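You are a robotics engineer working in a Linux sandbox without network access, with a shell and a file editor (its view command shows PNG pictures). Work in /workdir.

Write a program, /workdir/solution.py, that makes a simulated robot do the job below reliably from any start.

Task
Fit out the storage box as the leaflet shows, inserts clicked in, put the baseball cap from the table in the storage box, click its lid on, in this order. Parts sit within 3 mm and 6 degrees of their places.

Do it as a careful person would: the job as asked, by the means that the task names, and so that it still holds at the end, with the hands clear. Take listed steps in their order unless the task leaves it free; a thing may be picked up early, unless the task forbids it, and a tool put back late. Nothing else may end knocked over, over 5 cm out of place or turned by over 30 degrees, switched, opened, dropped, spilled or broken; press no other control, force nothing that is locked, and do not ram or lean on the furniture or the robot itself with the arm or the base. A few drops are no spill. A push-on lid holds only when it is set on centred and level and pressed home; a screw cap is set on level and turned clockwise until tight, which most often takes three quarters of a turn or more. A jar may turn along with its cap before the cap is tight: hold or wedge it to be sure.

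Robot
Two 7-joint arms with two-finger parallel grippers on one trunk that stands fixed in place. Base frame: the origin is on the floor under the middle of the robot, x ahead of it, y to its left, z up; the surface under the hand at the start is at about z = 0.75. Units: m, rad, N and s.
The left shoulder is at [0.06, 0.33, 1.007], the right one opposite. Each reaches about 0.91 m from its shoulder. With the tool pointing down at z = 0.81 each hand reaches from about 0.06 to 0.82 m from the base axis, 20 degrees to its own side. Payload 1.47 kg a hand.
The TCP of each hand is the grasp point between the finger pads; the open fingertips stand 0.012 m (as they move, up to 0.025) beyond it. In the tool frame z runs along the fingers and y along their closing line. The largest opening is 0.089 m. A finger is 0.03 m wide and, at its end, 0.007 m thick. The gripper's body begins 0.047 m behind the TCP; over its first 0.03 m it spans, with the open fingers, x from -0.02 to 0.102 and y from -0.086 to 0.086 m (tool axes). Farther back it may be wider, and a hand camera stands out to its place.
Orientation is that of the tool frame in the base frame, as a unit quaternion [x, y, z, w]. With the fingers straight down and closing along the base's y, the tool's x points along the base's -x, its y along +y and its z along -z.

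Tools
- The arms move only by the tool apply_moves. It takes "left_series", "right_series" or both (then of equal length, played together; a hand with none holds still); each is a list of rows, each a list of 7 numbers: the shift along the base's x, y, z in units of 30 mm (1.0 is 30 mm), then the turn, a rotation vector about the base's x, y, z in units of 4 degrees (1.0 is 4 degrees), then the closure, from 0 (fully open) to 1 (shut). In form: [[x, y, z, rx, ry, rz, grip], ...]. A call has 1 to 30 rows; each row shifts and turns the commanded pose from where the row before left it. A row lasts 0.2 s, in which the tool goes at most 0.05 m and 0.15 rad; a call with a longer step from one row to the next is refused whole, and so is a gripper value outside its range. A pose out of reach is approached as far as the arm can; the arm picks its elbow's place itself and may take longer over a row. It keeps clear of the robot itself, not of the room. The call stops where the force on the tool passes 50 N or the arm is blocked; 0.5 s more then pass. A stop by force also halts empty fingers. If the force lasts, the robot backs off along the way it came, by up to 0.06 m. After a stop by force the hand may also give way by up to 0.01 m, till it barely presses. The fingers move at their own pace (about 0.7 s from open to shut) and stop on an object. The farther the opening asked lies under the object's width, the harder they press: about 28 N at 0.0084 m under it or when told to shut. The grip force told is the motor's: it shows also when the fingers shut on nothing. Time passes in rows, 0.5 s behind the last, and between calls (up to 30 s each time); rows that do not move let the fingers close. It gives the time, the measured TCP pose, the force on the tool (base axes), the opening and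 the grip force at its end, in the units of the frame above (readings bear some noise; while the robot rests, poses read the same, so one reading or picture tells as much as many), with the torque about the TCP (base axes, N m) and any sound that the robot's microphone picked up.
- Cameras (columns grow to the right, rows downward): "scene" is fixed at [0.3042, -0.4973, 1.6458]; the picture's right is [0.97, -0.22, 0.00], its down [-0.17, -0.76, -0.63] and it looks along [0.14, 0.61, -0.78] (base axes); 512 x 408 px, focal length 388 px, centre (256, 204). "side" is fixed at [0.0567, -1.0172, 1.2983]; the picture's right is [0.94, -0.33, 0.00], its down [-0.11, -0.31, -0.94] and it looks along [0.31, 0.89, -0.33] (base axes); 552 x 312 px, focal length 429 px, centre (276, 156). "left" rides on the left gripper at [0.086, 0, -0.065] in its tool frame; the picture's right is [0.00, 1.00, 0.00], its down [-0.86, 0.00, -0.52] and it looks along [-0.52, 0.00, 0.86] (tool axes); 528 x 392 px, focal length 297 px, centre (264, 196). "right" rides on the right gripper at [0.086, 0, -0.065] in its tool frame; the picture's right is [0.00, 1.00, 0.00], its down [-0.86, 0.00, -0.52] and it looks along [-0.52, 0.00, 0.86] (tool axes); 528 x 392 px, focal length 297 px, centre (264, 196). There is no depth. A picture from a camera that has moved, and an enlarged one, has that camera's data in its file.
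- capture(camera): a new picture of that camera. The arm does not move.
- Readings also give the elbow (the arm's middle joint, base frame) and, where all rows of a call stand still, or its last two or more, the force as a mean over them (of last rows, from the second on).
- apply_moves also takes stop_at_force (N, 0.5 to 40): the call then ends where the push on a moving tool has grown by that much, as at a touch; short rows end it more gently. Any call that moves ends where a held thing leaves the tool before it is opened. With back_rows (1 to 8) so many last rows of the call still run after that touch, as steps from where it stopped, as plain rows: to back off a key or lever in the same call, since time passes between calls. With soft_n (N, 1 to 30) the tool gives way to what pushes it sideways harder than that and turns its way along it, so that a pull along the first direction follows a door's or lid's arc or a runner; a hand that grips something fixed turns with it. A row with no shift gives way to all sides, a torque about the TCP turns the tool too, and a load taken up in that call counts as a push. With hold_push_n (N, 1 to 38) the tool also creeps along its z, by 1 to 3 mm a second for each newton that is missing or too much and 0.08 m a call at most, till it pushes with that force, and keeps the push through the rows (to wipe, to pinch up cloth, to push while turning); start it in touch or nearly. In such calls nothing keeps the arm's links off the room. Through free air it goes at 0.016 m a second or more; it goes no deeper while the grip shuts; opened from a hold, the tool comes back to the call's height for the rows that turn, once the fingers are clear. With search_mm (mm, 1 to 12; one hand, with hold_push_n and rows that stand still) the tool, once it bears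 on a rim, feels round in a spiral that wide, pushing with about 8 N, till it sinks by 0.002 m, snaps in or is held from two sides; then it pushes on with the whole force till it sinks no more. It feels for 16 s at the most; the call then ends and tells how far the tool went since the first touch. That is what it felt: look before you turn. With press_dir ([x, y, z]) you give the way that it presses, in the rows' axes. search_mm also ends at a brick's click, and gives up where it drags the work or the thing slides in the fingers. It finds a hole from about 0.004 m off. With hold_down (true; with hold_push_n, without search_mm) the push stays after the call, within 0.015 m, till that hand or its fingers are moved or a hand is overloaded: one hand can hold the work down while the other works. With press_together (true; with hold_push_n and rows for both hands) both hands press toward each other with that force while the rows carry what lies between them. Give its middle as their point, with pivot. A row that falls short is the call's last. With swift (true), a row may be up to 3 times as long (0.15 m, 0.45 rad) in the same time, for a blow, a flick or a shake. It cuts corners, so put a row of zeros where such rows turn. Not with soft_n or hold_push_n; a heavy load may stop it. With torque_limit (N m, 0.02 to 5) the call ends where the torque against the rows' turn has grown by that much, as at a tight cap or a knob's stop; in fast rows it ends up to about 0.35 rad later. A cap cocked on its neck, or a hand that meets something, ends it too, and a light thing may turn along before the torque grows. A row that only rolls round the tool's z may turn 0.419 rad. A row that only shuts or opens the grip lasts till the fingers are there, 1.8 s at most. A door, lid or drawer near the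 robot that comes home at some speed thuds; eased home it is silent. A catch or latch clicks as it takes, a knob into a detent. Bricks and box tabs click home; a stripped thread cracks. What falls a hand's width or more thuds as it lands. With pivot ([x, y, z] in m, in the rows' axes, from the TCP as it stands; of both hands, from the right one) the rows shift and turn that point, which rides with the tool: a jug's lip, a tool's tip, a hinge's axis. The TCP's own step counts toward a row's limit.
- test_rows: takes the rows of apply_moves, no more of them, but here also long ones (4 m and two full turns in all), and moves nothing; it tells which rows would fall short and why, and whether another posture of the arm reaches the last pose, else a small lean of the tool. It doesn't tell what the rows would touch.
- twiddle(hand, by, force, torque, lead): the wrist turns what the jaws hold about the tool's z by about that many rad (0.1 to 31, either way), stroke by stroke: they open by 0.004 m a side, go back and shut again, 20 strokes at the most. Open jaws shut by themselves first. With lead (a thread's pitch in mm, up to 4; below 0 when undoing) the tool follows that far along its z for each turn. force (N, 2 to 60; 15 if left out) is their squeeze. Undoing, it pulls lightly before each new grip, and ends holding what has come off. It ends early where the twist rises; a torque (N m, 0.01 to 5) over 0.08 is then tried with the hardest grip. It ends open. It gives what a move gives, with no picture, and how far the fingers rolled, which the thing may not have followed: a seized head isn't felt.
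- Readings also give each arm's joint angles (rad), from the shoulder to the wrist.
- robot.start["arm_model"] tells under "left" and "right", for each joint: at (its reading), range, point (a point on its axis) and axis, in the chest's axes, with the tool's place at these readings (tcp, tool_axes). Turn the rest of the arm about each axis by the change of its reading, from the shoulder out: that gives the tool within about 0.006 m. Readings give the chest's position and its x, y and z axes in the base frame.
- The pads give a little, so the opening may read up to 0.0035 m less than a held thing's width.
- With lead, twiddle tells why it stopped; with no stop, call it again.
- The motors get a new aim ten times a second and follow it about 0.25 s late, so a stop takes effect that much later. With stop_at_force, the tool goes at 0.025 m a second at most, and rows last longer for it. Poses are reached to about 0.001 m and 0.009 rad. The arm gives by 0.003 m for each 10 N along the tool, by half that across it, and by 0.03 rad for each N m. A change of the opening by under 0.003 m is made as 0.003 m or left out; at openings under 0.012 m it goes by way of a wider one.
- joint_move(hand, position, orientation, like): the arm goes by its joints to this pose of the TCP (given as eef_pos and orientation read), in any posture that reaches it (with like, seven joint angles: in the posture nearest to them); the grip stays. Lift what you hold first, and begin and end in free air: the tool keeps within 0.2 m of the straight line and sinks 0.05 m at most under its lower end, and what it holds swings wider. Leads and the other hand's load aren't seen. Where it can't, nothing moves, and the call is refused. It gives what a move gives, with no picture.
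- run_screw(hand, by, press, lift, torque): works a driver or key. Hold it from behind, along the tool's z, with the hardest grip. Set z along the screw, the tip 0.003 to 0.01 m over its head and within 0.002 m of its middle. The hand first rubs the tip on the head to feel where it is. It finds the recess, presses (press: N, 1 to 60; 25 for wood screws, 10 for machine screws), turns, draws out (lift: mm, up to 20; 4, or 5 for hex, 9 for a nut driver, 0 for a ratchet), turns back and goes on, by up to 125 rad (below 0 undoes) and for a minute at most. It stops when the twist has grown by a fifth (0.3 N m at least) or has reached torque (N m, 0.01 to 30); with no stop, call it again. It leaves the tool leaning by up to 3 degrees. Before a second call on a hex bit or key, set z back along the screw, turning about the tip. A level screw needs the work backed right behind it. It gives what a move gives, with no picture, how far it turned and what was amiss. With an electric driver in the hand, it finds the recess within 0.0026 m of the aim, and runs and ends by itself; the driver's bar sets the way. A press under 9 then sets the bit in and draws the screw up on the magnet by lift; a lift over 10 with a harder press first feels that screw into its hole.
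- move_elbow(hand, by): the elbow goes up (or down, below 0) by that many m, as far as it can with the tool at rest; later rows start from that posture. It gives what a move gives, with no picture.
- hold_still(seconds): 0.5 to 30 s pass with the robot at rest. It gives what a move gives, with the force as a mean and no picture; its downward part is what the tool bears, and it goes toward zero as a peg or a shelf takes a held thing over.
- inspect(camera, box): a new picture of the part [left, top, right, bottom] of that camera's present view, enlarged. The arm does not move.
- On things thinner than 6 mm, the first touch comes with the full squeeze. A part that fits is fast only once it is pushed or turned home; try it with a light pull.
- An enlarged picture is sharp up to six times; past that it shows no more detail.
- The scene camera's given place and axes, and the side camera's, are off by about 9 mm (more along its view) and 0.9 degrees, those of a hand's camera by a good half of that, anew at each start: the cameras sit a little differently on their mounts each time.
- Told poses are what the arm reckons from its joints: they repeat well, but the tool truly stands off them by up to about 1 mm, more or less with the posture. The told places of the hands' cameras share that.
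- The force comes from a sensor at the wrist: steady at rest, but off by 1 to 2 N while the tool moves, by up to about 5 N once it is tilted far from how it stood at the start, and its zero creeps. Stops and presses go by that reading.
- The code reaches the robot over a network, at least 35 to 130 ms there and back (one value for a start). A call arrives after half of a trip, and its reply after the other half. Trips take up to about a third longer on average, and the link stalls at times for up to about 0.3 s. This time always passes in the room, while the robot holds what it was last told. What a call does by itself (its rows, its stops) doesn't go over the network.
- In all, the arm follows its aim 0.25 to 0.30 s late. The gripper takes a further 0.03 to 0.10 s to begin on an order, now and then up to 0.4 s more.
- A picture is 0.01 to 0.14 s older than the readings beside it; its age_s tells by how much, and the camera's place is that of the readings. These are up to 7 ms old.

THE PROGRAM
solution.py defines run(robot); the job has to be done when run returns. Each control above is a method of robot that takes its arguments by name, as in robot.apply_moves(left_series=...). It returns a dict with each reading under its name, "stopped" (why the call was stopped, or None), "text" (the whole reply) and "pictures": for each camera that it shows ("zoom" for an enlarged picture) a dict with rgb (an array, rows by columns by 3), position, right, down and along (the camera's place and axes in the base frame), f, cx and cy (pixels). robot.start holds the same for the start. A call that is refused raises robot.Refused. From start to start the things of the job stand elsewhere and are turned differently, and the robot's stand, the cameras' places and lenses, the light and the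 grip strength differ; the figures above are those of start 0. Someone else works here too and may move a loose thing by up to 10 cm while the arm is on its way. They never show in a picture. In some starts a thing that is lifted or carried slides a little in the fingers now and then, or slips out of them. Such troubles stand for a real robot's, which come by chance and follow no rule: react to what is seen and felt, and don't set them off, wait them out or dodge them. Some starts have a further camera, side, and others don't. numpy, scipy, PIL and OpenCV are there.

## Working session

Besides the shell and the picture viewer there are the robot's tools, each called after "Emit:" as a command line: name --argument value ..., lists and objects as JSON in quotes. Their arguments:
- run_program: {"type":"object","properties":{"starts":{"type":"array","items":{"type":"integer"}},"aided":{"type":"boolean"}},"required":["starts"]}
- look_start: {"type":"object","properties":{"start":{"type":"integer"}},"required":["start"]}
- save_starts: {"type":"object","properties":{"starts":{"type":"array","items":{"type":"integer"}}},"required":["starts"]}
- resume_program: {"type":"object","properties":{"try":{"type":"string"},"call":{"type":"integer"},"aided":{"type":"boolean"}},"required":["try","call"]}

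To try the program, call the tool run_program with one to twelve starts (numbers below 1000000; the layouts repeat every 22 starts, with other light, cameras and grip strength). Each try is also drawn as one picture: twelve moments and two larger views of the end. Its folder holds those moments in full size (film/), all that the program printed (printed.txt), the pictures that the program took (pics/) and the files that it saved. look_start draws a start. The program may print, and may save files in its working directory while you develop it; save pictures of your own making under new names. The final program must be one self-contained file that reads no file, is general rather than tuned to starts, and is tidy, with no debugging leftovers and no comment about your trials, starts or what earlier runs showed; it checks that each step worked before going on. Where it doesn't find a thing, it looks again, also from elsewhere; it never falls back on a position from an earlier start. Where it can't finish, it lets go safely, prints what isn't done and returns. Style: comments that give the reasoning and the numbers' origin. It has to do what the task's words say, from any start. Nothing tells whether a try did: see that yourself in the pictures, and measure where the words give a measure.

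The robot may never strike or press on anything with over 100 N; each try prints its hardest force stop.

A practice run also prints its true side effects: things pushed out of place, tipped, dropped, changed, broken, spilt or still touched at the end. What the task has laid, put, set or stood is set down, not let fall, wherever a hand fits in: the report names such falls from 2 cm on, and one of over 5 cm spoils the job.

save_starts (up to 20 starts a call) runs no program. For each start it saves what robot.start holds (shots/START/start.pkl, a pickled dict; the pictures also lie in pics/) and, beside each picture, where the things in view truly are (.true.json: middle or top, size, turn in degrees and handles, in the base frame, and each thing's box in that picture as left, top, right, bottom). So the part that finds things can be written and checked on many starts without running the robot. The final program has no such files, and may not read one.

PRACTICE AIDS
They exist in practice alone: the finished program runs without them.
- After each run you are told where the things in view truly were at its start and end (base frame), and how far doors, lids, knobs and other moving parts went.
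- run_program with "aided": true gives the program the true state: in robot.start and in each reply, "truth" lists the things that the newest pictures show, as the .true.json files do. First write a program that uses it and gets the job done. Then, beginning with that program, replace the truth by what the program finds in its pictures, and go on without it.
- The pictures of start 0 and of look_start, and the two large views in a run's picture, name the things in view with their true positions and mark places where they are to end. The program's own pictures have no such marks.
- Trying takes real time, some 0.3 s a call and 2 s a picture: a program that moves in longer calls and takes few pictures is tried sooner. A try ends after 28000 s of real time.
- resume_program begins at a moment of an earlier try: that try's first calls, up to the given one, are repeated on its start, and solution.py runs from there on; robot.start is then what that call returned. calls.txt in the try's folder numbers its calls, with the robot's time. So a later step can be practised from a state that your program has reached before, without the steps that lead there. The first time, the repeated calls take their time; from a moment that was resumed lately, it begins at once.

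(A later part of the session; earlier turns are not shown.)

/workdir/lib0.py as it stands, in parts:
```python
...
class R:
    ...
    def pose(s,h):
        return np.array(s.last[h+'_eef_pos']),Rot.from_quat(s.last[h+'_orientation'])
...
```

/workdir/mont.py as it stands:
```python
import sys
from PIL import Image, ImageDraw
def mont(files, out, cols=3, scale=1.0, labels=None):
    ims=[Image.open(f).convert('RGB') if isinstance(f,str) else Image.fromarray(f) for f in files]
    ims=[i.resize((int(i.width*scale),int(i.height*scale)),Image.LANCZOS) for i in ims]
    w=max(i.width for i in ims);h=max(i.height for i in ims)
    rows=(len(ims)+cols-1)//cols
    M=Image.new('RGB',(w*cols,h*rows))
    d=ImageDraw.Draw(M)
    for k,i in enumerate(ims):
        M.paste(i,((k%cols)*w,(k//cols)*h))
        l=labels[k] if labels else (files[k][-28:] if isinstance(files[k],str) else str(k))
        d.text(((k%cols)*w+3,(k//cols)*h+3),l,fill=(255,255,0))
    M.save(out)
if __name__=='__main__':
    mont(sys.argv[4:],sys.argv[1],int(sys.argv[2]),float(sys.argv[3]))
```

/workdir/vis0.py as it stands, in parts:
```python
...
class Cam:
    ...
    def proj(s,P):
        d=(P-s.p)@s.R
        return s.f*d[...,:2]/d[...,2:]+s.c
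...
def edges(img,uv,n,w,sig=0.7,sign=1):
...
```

View /workdir/v/a.png

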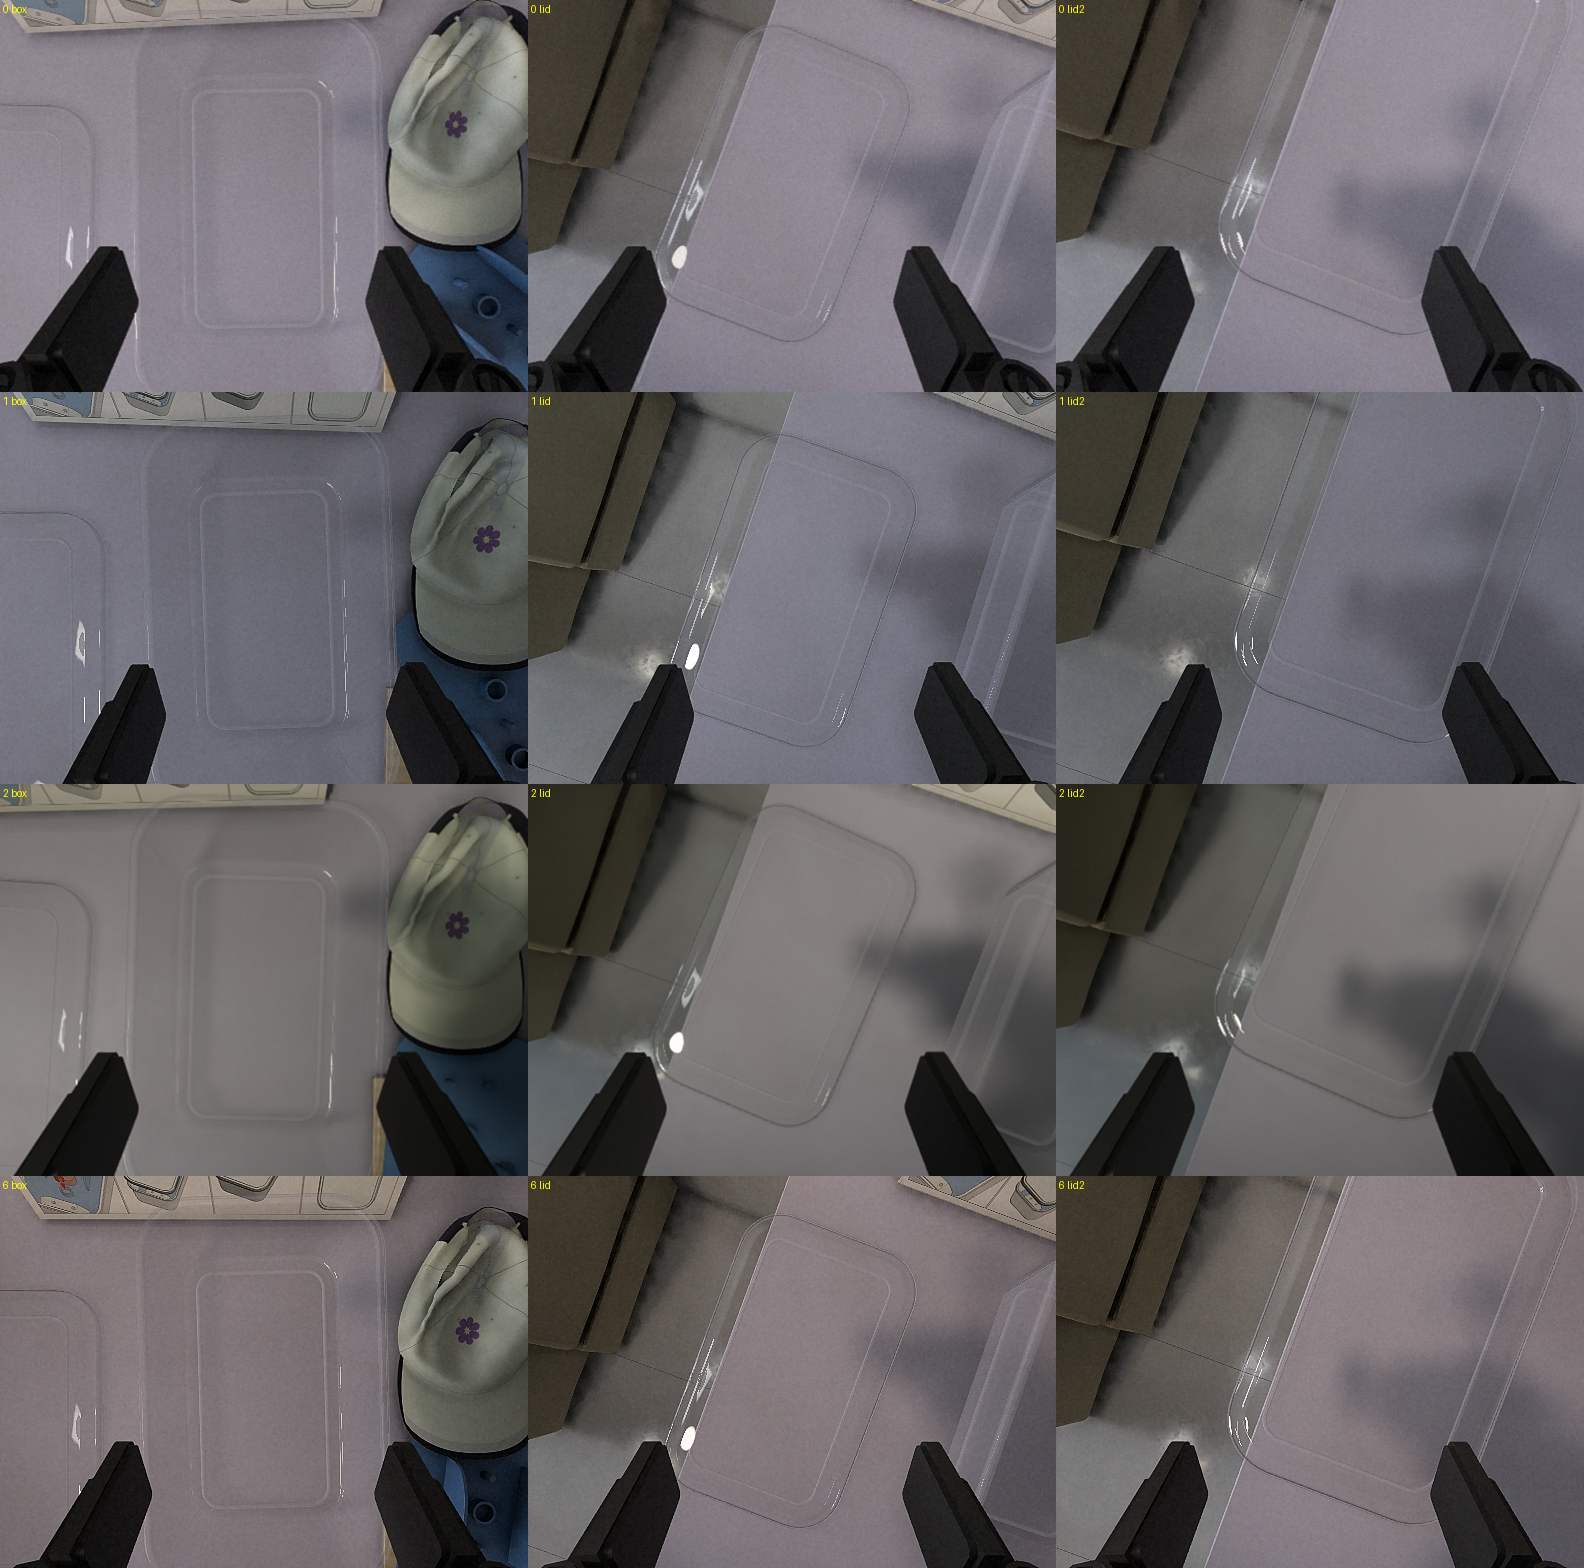

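View /workdir/v/b.png

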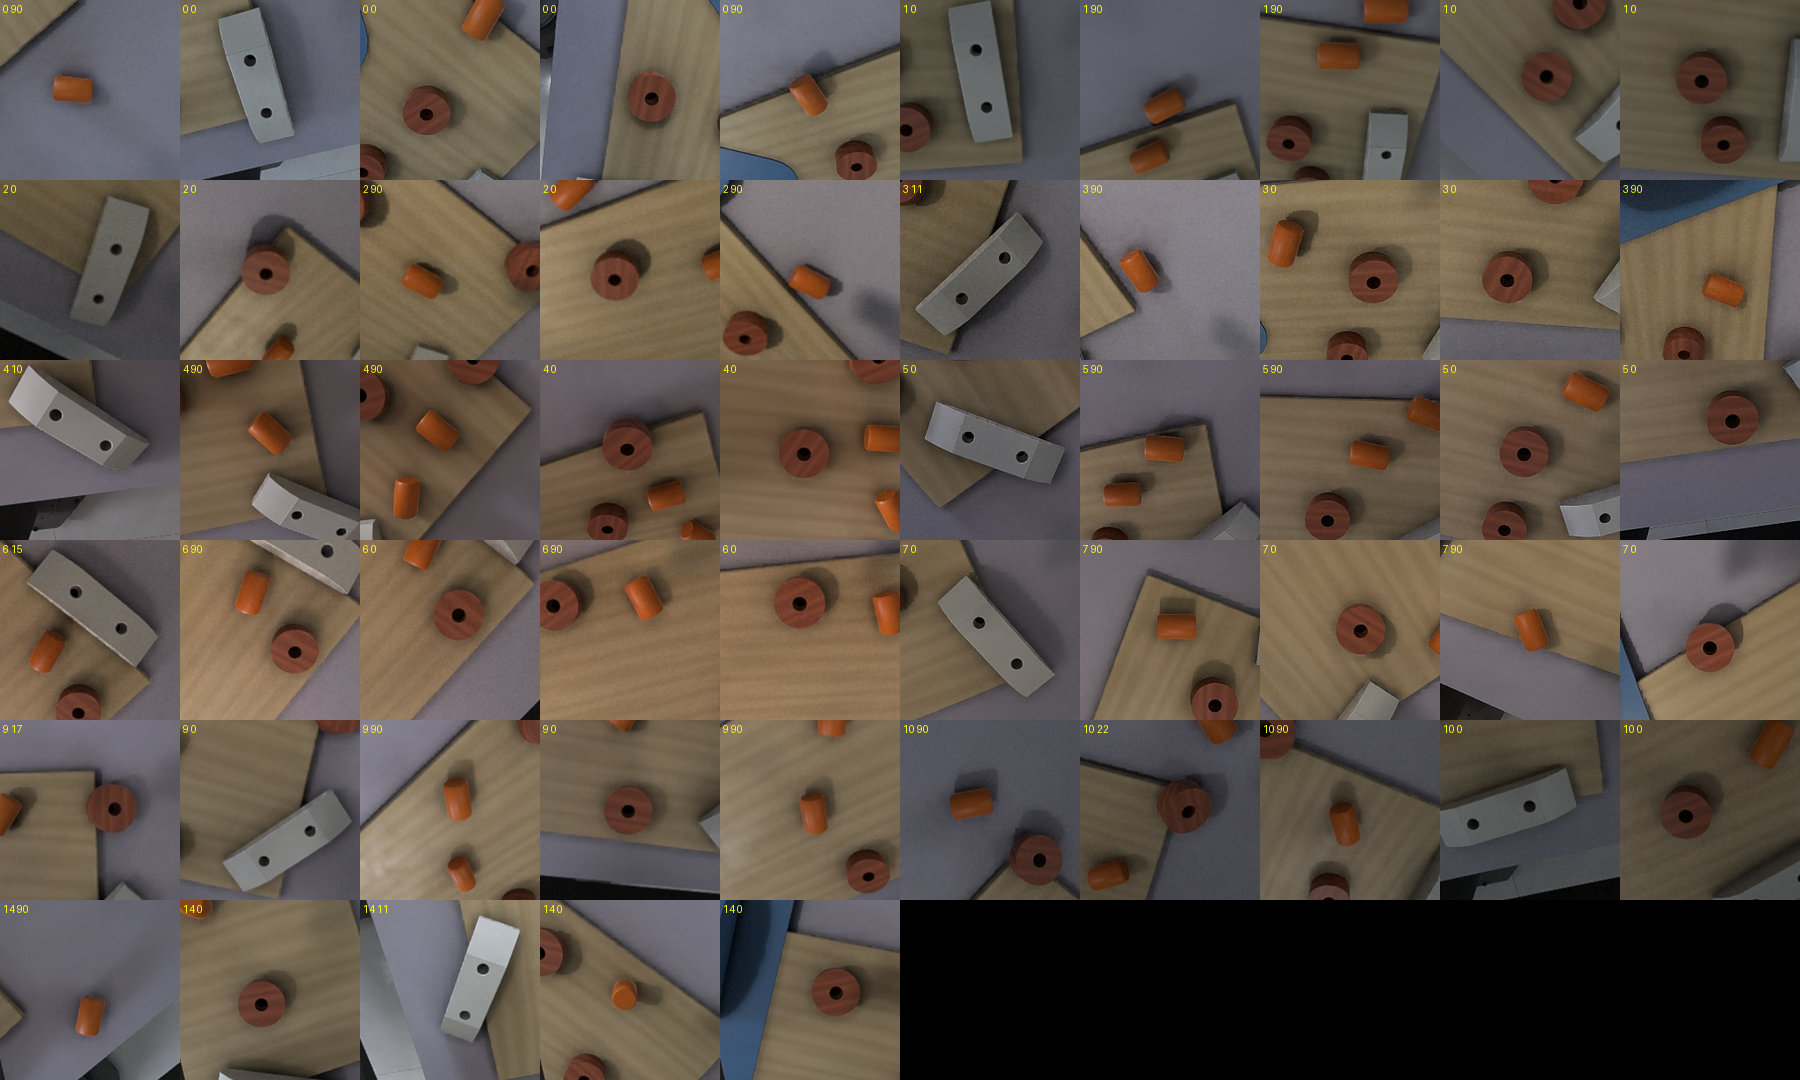

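```bash
cd /workdir && python3 -c "
import pickle
from mont import mont
D=pickle.load(open('runs/009_start11/log.pkl','rb'))
for c in D['log']: print(c['tag'],c['cam'],c['rgb'].shape,round(c['f']),c['position'].round(3))
for t in D['start']['truth']: print(t)
print(D['log'][-1]['last'].keys())
mont([c['rgb'] for c in D['log']],'v/a.png',4,0.9,[c['tag'] for c in D['log']])
"
```

```text
 left (392, 528, 3) 297 [0.514 0.131 1.002]
 left (392, 528, 3) 297 [0.776 0.256 1.   ]
 left (392, 528, 3) 297 [0.776 0.256 0.858]
 left (392, 528, 3) 297 [0.781 0.255 0.859]
 left (392, 528, 3) 297 [0.782 0.255 0.86 ]
I left (392, 528, 3) 297 [0.554 0.301 1.026]
Z left (392, 528, 3) 1205 [0.554 0.301 1.026]
I left (392, 528, 3) 297 [0.463 0.302 1.01 ]
Z left (392, 528, 3) 1199 [0.463 0.302 1.01 ]
I left (392, 528, 3) 297 [0.66  0.3   1.025]
Z left (392, 528, 3) 1199 [0.66  0.3   1.025]
I left (392, 528, 3) 297 [0.571 0.301 1.01 ]
Z left (392, 528, 3) 1205 [0.571 0.301 1.01 ]
I left (392, 528, 3) 297 [0.741 0.301 1.025]
Z left (392, 528, 3) 1199 [0.741 0.301 1.025]
I left (392, 528, 3) 297 [0.651 0.301 1.01 ]
Z left (392, 528, 3) 1205 [0.651 0.301 1.01 ]
{'name': 'storage box', 'centre': [0.649, 0.302, 0.8], 'size': [0.224, 0.358, 0.1], 'yaw': -90.0, 'tilt': 0, 'foot_top_z': [0.75, 0.85]}
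{'name': 'crown support', 'centre': [0.458, 0.009, 0.779], 'size': [0.176, 0.308, 0.042], 'yaw': -5.0, 'tilt': 0, 'foot_top_z': [0.758, 0.8]}
{'name': 'brim rest', 'centre': [0.398, -0.324, 0.768], 'size': [0.11, 0.032, 0.02], 'yaw': -39.0, 'tilt': 0, 'foot_top_z': [0.758, 0.778]}
{'name': 'cedar ring', 'centre': [0.364, -0.216, 0.766], 'size': [0.038, 0.036, 0.016], 'yaw': -89.0, 'tilt': 0, 'foot_top_z': [0.758, 0.774]}
{'name': 'drying capsule', 'centre': [0.52, -0.326, 0.768], 'size': [0.02, 0.02, 0.03], 'yaw': 12.0, 'tilt': 90, 'foot_top_z': [0.756, 0.779]}
{'name': 'cedar ring', 'centre': [0.434, -0.214, 0.766], 'size': [0.038, 0.036, 0.016], 'yaw': -89.0, 'tilt': 0, 'foot_top_z': [0.758, 0.774]}
{'name': 'drying capsule', 'centre': [0.479, -0.264, 0.768], 'size': [0.02, 0.02, 0.03], 'yaw': -70.0, 'tilt': 90, 'foot_top_z': [0.758, 0.778]}
{'name': 'baseball cap', 'centre': [0.759, 0.046, 0.764], 'corners': [[0.873, 0.071, 0.764], [0.613, 0.12, 0.754], [0.608, -0.005, 0.755], [0.848, -0.023, 0.771]], 'top_z': 0.791, 'own_corners': [[0.622, 0.127, 0.753], [0.624, -0.02, 0.752], [0.838, -0.03, 0.77], [0.834, 0.101, 0.756]], 'lies_open': 0.72}
{'name': 'storage box', 'top': [0.649, 0.302, 0.753], 'size': [0.176, 0.3], 'yaw': -90.0}
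{'name': 'box lid', 'centre': [0.597, 0.616, 0.758], 'size': [0.233, 0.367, 0.015], 'yaw': -92.0, 'tilt': 0, 'foot_top_z': [0.75, 0.765]}
{'name': 'cap storage board', 'centre': [0.432, -0.089, 0.754], 'size': [0.48, 0.2, 0.008], 'yaw': -89.0, 'tilt': 0, 'foot_top_z': [0.75, 0.758]}
dict_keys(['stopped', 'time_s', 'left_eef_pos', 'left_orientation', 'left_ft_force', 'left_mean force', 'left_moment', 'left_finger_gap', 'left_grasp_force', 'left_joint angles', 'left_elbow', 'right_eef_pos', 'right_orientation', 'right_ft_force', 'right_mean force', 'right_moment', 'right_finger_gap', 'right_grasp_force', 'right_joint angles', 'right_elbow', "left joints allow a turn about the tool's z of", 'chest position', 'chest axes', 'truth'])
```

View /workdir/v/a.png

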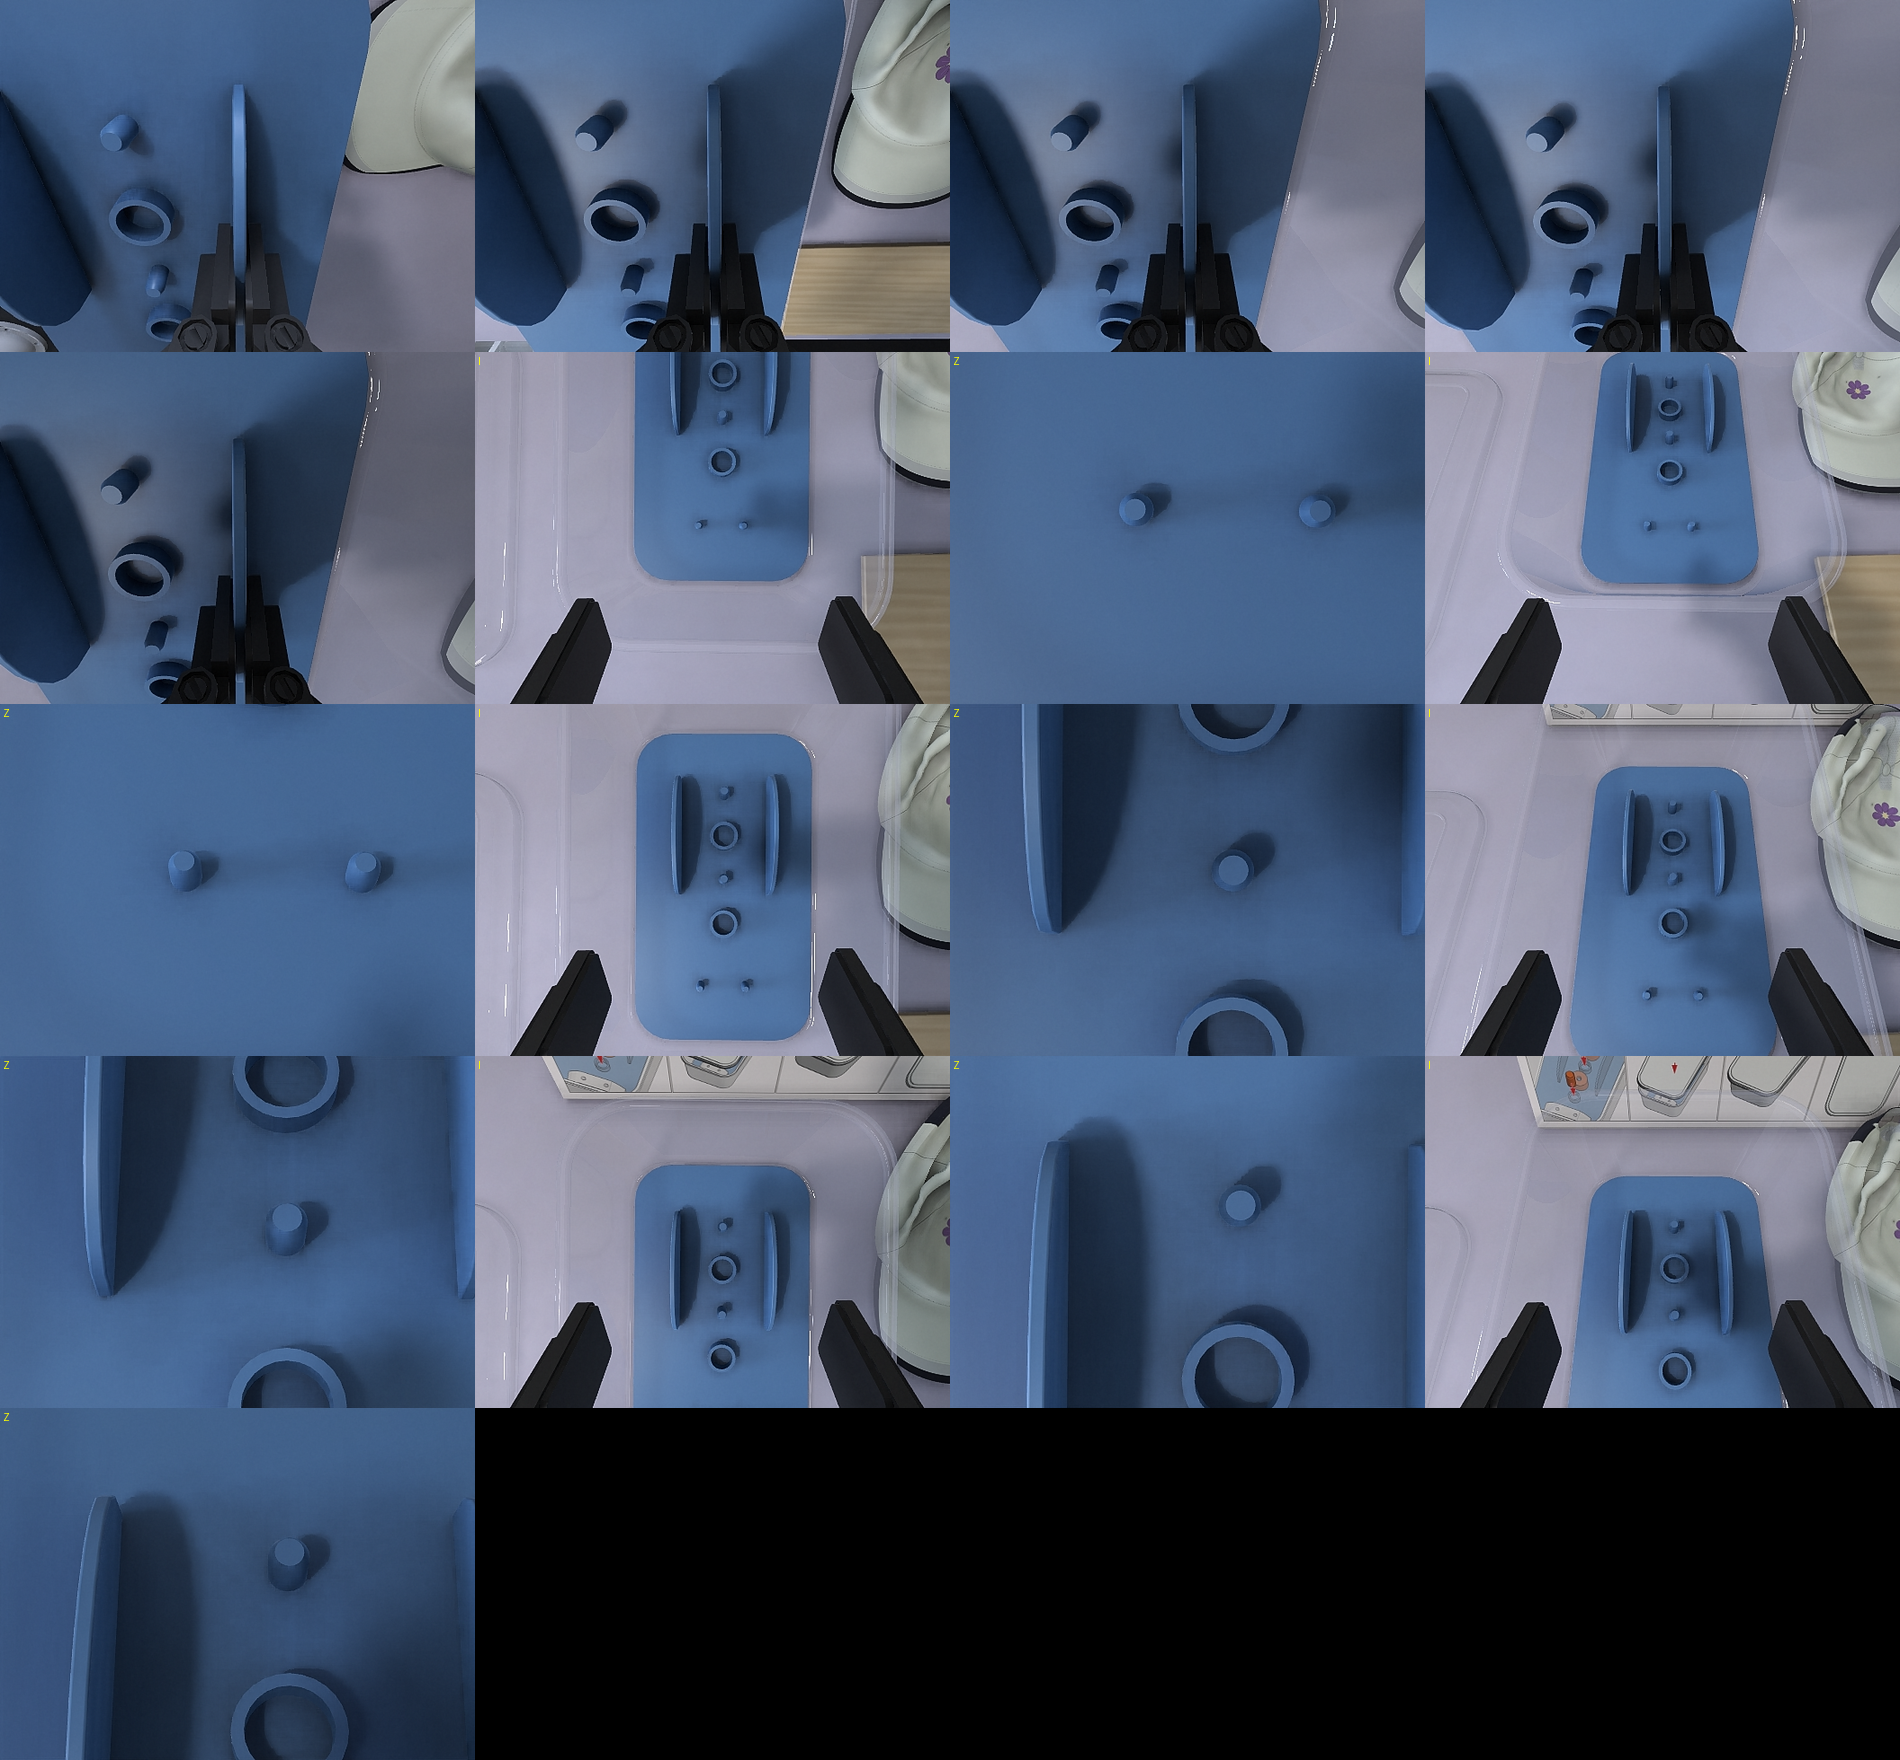

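```bash
cd /workdir && cat ba.py && cat > peg.py <<'E'
from vis0 import *
D=pickle.load(open('runs/009_start11/log.pkl','rb'))
cal=np.load('ba.npy')[:6]
V=D['log'][5:]
t=[t for t in V[4]['read']['truth'] if t['name']=='crown support'][0];print(t)
def outline(a,b,r):
    P=[];N=[]
    for k,(sx,sy) in enumerate(((1,1),(-1,1),(-1,-1),(1,-1))):
        t=(k+(np.arange(8)+.5)/8)*np.pi/2
        d=np.c_[np.cos(t),np.sin(t)];P.append(d*r+[sx*(a-r),sy*(b-r)]);N.append(d)
    for s in(1,-1):
        u=np.linspace(-1,1,30);P.append(np.c_[0*u+s*a,u*(b-r)]);N.append(np.c_[0*u+s,0*u])
        u=np.linspace(-1,1,14);P.append(np.c_[u*(a-r),0*u+s*b]);N.append(np.c_[0*u,0*u+s])
    return np.concatenate(P),np.concatenate(N)
th=np.arange(32)*np.pi/16;U=np.c_[np.cos(th),np.sin(th)]
def model(g):
    a,b,r,s1,s2,ri,sz,p1,p2,pr,pz,bx,by,br,bz=g
    P,N=outline(a,b,r);out=[(np.c_[P,0*P[:,0]+.002],N,'o')]
    for c,rad,z,k in (((0,s1),ri,sz,'s'),((0,s2),ri,sz,'s'),((0,p1),pr,pz,'p'),((0,p2),pr,pz,'p'),((bx,by),br,bz,'p'),((-bx,by),br,bz,'p')):
        out.append((np.c_[U*rad+c,0*th+z],U,k))
    return out
def W(P,pose):
    c,s=np.cos(pose[3]),np.sin(pose[3]);return P@np.array([[c,s,0],[-s,c,0],[0,0,1]])+pose[:3]
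def pr(c,d,P,N,pose):
    C=Cam(c,cal);C.p=C.p+d
    uv=C.proj(W(P,pose));T=np.c_[-N[:,1],N[:,0],0*N[:,0]]
    t=C.proj(W(P+T*1e-4,pose))-uv;n=np.c_[t[:,1],-t[:,0]];n/=np.linalg.norm(n,axis=1)[:,None]
    o=C.proj(W(P+np.c_[N,0*N[:,0]]*1e-4,pose))-uv
    return uv,n*np.sign((o*n).sum(1))[:,None]
x=np.r_[.088,.154,.036,-.0358,.0499,.0103,.0113,.0092,.093,.0033,.014,.022,-.098,.0026,.012,t['centre'][0],t['centre'][1],.7527,np.radians(t['yaw']),np.zeros(18)]
x0=x.copy()
for it,w in enumerate((2.5,2,1.5,1,.7,.7)):
    obs=[]
    for i,c in enumerate(V):
        f=c['rgb'].astype('f4');lum=f.mean(2);blue=(f[...,2]-f[...,0])/(f.sum(2)+30)*255
        z=c['tag']=='Z'
        for j,(P,N,k) in enumerate(model(x[:15])):
            if k=='p' and (not z or it<2): continue
            uv,n=pr(c,x[19+3*(i//2):22+3*(i//2)],P,N,x[15:19])
            o,s=edges(blue if k=='o' else lum,uv,n,w*(4 if z else 2 if k=='o' else 1),sign=1 if k=='s' else -1)
            ok=s>(3 if k=='o' else 1.5)
            if ok.sum()>4: obs.append((i,j,uv+o[:,None]*n,n,ok))
    def res(x):
        M=model(x[:15])
        return np.r_[np.concatenate([((pr(V[i],x[19+3*(i//2):22+3*(i//2)],*M[j][:2],x[15:19])[0]-q)*n).sum(1)[ok] for i,j,q,n,ok in obs]),x[19:]/0.0003,(x-x0)[:15]/0.01]
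    s=least_squares(res,x,loss='cauchy',f_scale=0.4,x_scale=0.001);x=s.x
    print(np.median(abs(s.fun)),x[:18]*1000,np.degrees(x[18]))
print(x[19:]*1000)
from mont import mont
ims=[]
for i,c in enumerate(V):
    if c['tag']!='Z': continue
    im=cv2.resize(c['rgb'],None,fx=2,fy=2)
    for P,N,k in model(x[:15]):
        for u in pr(c,x[19+3*(i//2):22+3*(i//2)],P,N,x[15:19])[0]: cv2.circle(im,tuple(np.round(u*2+.5).astype(int).tolist()),1,(255,255,0),-1)
    ims.append(im[200:600,250:850])
mont(ims,'v/a.png',3,1)
E
python3 peg.py
```

```text
from vis0 import *
S=(11,12,13,15,19)
DD=[pickle.load(open(f'runs/007_start{s}/log.pkl','rb')) for s in S]
g0=np.array([0.088,0.154,0.035,0.003,-0.036,0.05,0.0104,0.0137,0.012])
def model(g):
    a,b,r,t,y1,y2,ri,ro,zs=g
    P=[];N=[]
    for sx in(1,-1):
        for y in np.linspace(-1,1,24): P.append([sx*a,y*(b-r),t]);N.append([sx,0,0])
        for x in np.linspace(-1,1,12): P.append([x*(a-r),sx*b,t]);N.append([0,sx,0])
        for sy in (1,-1):
            for an in np.linspace(0.2,1.37,5):
                d=np.array([sx*np.cos(an),sy*np.sin(an),0]);P.append(d*r+[sx*(a-r),sy*(b-r),t]);N.append(d)
    n0=len(P)
    for y in (y1,y2):
        for an in np.arange(20)*np.pi/10:
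            d=np.array([np.cos(an),np.sin(an),0]);P.append(d*ri+[0,y,zs]);N.append(d)
    return np.array(P),np.array(N,float),n0
views=[]
x0=[]
for i,D in enumerate(DD):
    t=[t for t in D['log'][0]['read']['truth'] if t['name']=='crown support'][0]
    x0+=[0]*6+[*t['centre'][:2],0.758,np.radians(t['yaw'])]
    for c in D['log'][:11]:
        f=c['rgb'].astype('f4')
        views.append((i,c,(f[...,2]-f[...,0])/(f.sum(2)+30)*300,f.mean(2)))
x=np.r_[x0,g0,0]
def pr(x,i,c,P,N,n0):
    p=x[10*i:10*i+10];C=Cam(c,p[:6]);R=Rot.from_euler('z',p[9]).as_matrix()
    W=P@R.T+p[6:9];NW=N@R.T
    face=((C.p-W)*NW).sum(1)>0;face[n0:]=False
    W[face,2]=p[8]
    uv=C.proj(W);T=C.proj(W+1e-4*np.cross([0,0,1],NW))-uv;n=np.c_[T[:,1],-T[:,0]];n/=np.linalg.norm(n,axis=1)[:,None]
    n*=np.sign(((C.proj(W+1e-4*NW)-uv)*n).sum(1))[:,None]
    d=(uv-C.c)/C.f
    return uv+d*C.f*x[-1]*(d**2).sum(1)[:,None],n
for it,w in enumerate((12,6,3,2,2)):
    P,N,n0=model(x[50:59]);obs=[]
    for i,c,bl,gr in views:
        uv,n=pr(x,i,c,P,N,n0)
        o1,s1=edges(bl,uv[:n0],n[:n0],w,sign=-1)
        o2,s2=edges(gr,uv[n0:],n[n0:],min(w,2),sign=1)
        o=np.r_[o1,o2];ok=np.r_[s1>8,(s2>4)&(it>1)]
        obs.append((uv+o[:,None]*n,n,ok))
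    def res(x):
        P,N,n0=model(x[50:59]);out=[]
        for (i,c,_,_),(q,n,ok) in zip(views,obs):
            out.append((((pr(x,i,c,P,N,n0)[0]-q)*n).sum(1))[ok])
        return np.r_[np.concatenate(out),(x[50:59]-g0)*100,x[-1]*(1e4 if it<4 else 0)]
    s=least_squares(res,x,loss='soft_l1',f_scale=0.3,x_scale=0.001,max_nfev=12);
    if it==3: x3=s.x
    x=s.x
    print(it,np.median(np.abs(s.fun)),len(s.fun),x[50:]*1000)
for i in range(5): print(S[i],x3[10*i:10*i+3]*1000,np.degrees(x3[10*i+3:10*i+6]),(x3[10*i+6:10*i+9]-x0[10*i+6:10*i+9])*1000,np.degrees(x3[10*i+9]))
np.save('ba.npy',x3)
{'name': 'crown support', 'centre': [0.657, 0.293, 0.774], 'size': [0.176, 0.308, 0.042], 'yaw': -91.0, 'tilt': 0, 'foot_top_z': [0.753, 0.795]}
0.0955983642873828 [ 87.92 154.06  36.54 -36.02  49.99  10.42  11.39   9.2   93.     3.3   14.    22.   -98.     2.6   12.   657.92 292.49 753.03] -90.86873025412719
0.08871318476650401 [ 87.91 154.05  36.52 -36.03  49.98  10.46  11.41   9.2   93.     3.3   14.    22.   -98.     2.6   12.   657.92 292.5  753.05] -90.87482416772485
0.09543052588203016 [ 87.89 154.03  36.51 -36.02  49.98  10.46  11.4    7.95  91.97   3.46  16.34  21.96 -98.18   2.49  13.74 657.9  292.55 753.07] -90.89580777404204
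0.0888758205874866 [ 87.89 154.03  36.51 -36.02  49.98  10.46  11.39   7.95  91.97   3.5   16.34  21.96 -98.18   2.5   13.75 657.9  292.55 753.09] -90.89301272519836
0.08875709331965351 [ 87.89 154.03  36.51 -36.02  49.98  10.46  11.39   7.95  91.97   3.5   16.35  21.96 -98.18   2.5   13.76 657.9  292.55 753.08] -90.89307310900168
0.08869169250842236 [ 87.89 154.03  36.51 -36.02  49.98  10.46  11.39   7.95  91.97   3.5   16.35  21.96 -98.18   2.5   13.76 657.9  292.55 753.08] -90.89307840202778
[ 0.05  0.22 -0.12 -0.04 -0.04  0.01  0.28 -0.06  0.01  0.01  0.51  0.13 -0.03 -0.05  0.03 -0.4   0.21 -0.21]
```

View /workdir/v/a.png

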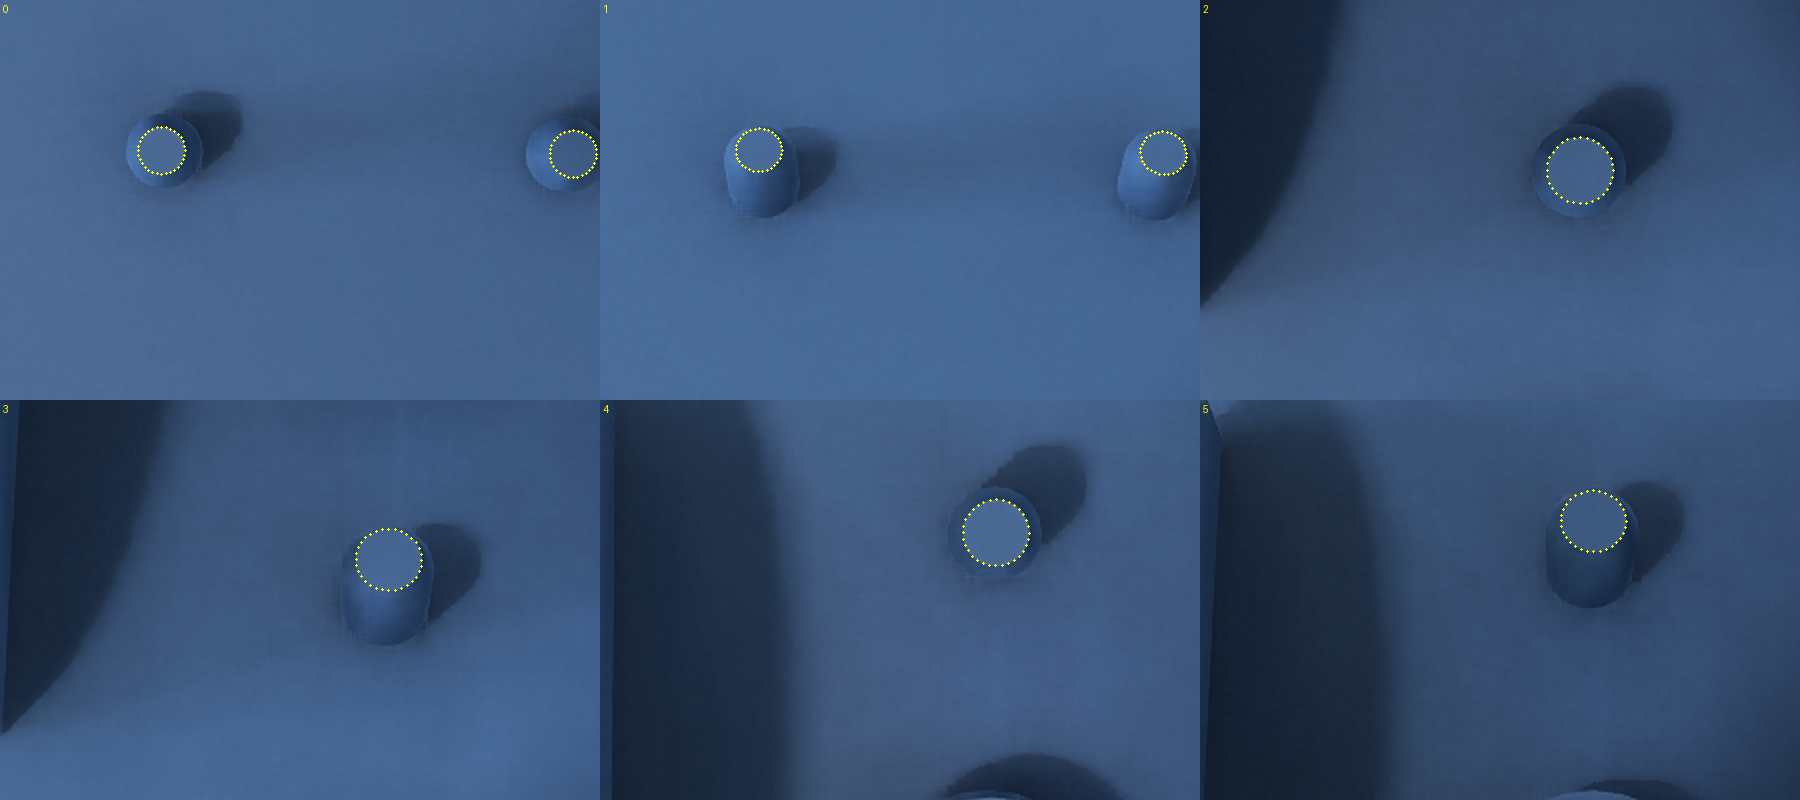

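```bash
cd /workdir
cat > col.py <<'E'
from vis0 import *
import glob
S=(0,1,2,3,4,5,6,7,9,10,14)
def feat(c):
    f=cv2.GaussianBlur(c['rgb'].astype('f4'),(0,0),1)+4
    return np.dstack([np.log(f[...,0]/f[...,1]),np.log(f[...,2]/f[...,1]),f[...,1]])
for s in S:
    D=pickle.load(open(f'runs/011_start{s}/log.pkl','rb'))
    for c in D['log'][:2]:
        C=Cam(c);F=feat(c);out={}
        def at(P):
            u,v=np.round(C.proj(np.array(P))).astype(int)
            return F[v,u] if 0<=u<528 and 0<=v<260 else None
        tab=np.median([x for x in [at([x,y,.75]) for x in np.arange(.35,.7,.03) for y in (np.arange(-.6,-.45,.03) if c['cam']=='right' else np.arange(.3,.55,.03))] if x is not None],0)
        for t in c['read']['truth']:
            if 'centre' not in t: continue
            p=np.array(t['centre']);a=np.radians(t.get('yaw',0));e=np.array([np.cos(a),np.sin(a),0]);e2=np.cross([0,0,1],e)
            k=t['name'].split()[-1]
            q={'ring':p+[0,.011,.008],'rest':p+[0,0,.01],'support':p+e2*-.07+[0,0,-.02],'board':p+[-.07,-.1,0],'cap':p+[-.1,0,0],'capsule':p}.get(k)
            if q is None: continue
            x=at(q)
            if x is not None: out[k]=x
        print(s,c['cam'][0],'tab',tab,' '.join('%s %.2f %.2f %.1f'%(k[:4],*(v[:2]-tab[:2]),v[2]/tab[2]) for k,v in sorted(out.items())))
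E
python3 col.py
```

```text
0 r tab [ -0.02   0.11 114.97] boar 0.10 -0.28 0.9 cap -0.04 -0.18 1.6 caps 0.60 -0.81 0.7 rest -0.03 -0.08 1.2 ring 0.46 -0.32 0.5 supp -0.27 0.17 0.9
0 l tab [  0.04   0.07 153.88] cap -0.04 -0.16 1.1
1 r tab [-0.03  0.1  84.06] boar 0.11 -0.33 1.1 cap -0.05 -0.18 1.1 caps 0.65 -0.94 0.6 rest -0.02 -0.10 1.3 ring 0.55 -0.35 0.6 supp -0.38 0.24 0.3
1 l tab [  0.     0.1  119.22] cap -0.07 -0.20 0.7 supp -0.05 0.02 0.1
2 r tab [ 0.03  0.04 72.7 ] boar 0.09 -0.33 1.0 cap -0.03 -0.20 2.1 caps 0.60 -0.91 0.6 rest -0.03 -0.09 1.3 ring 0.55 -0.35 0.5 supp -0.27 0.15 1.4
2 l tab [  0.04  -0.01 121.52] cap -0.05 -0.18 1.0 caps 0.62 -1.02 0.3 supp -0.41 0.23 0.6
3 r tab [ 0.02  0.05 93.28] boar 0.12 -0.34 0.9 cap -0.02 -0.17 1.7 caps 0.61 -0.95 0.6 rest -0.03 -0.11 1.3 ring 0.53 -0.35 0.5 supp -0.29 0.17 0.8
3 l tab [  0.04   0.05 121.71] cap -0.05 -0.17 1.1 supp -0.25 0.19 0.2
4 r tab [ 0.07  0.07 92.35] boar 0.09 -0.32 1.1 cap -0.05 -0.17 1.5 caps 0.63 -0.92 0.6 rest -0.03 -0.10 1.3 ring 0.56 -0.38 0.5 supp -0.39 0.23 0.7
4 l tab [  0.08   0.06 129.6 ] cap -0.07 -0.17 1.1 supp -0.41 0.24 0.5
5 r tab [ 0.03  0.11 86.19] boar 0.13 -0.33 0.9 cap -0.10 -0.14 1.3 caps 0.64 -1.00 0.8 rest -0.02 -0.10 1.3 ring 0.53 -0.37 0.7 supp -0.35 0.21 0.8
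5 l tab [  0.04   0.07 152.32] cap -0.11 -0.12 0.8
6 r tab [  0.09   0.04 103.48] cap -0.06 -0.16 1.1 caps 0.51 -0.49 1.1 rest -0.02 -0.12 1.1 ring 0.53 -0.37 0.6
6 l tab [  0.09   0.03 142.83] cap -0.09 -0.13 0.7
7 r tab [ 0.05  0.05 91.23] boar 0.10 -0.34 1.0 cap -0.04 -0.18 1.4 caps 0.61 -0.87 0.6 rest -0.02 -0.11 1.4 ring 0.54 -0.36 0.5 supp -0.32 0.19 1.1
7 l tab [  0.01   0.06 139.43] cap -0.06 -0.18 0.7 ring 0.48 -0.34 0.3
9 r tab [  0.02   0.09 109.71] cap -0.05 -0.17 1.4 caps 0.48 -0.48 0.8 ring 0.54 -0.36 0.5 supp -0.30 0.18 1.0
9 l tab [ -0.03   0.12 131.93] cap -0.05 -0.17 0.9
10 r tab [-0.    0.1  76.37] boar 0.12 -0.32 1.0 cap -0.05 -0.18 1.1 caps 0.58 -0.74 0.6 ring 0.53 -0.36 0.6 supp -0.23 0.14 0.8
10 l tab [  0.02   0.11 101.76] cap -0.06 -0.19 0.7
14 r tab [  0.     0.1  100.29] boar -0.04 -0.06 1.7 cap -0.06 -0.16 1.3 caps 0.62 -0.89 0.8 ring 0.23 -0.34 0.7 supp -0.26 0.17 0.9
14 l tab [  0.01   0.12 159.97] cap -0.06 -0.17 0.8
```

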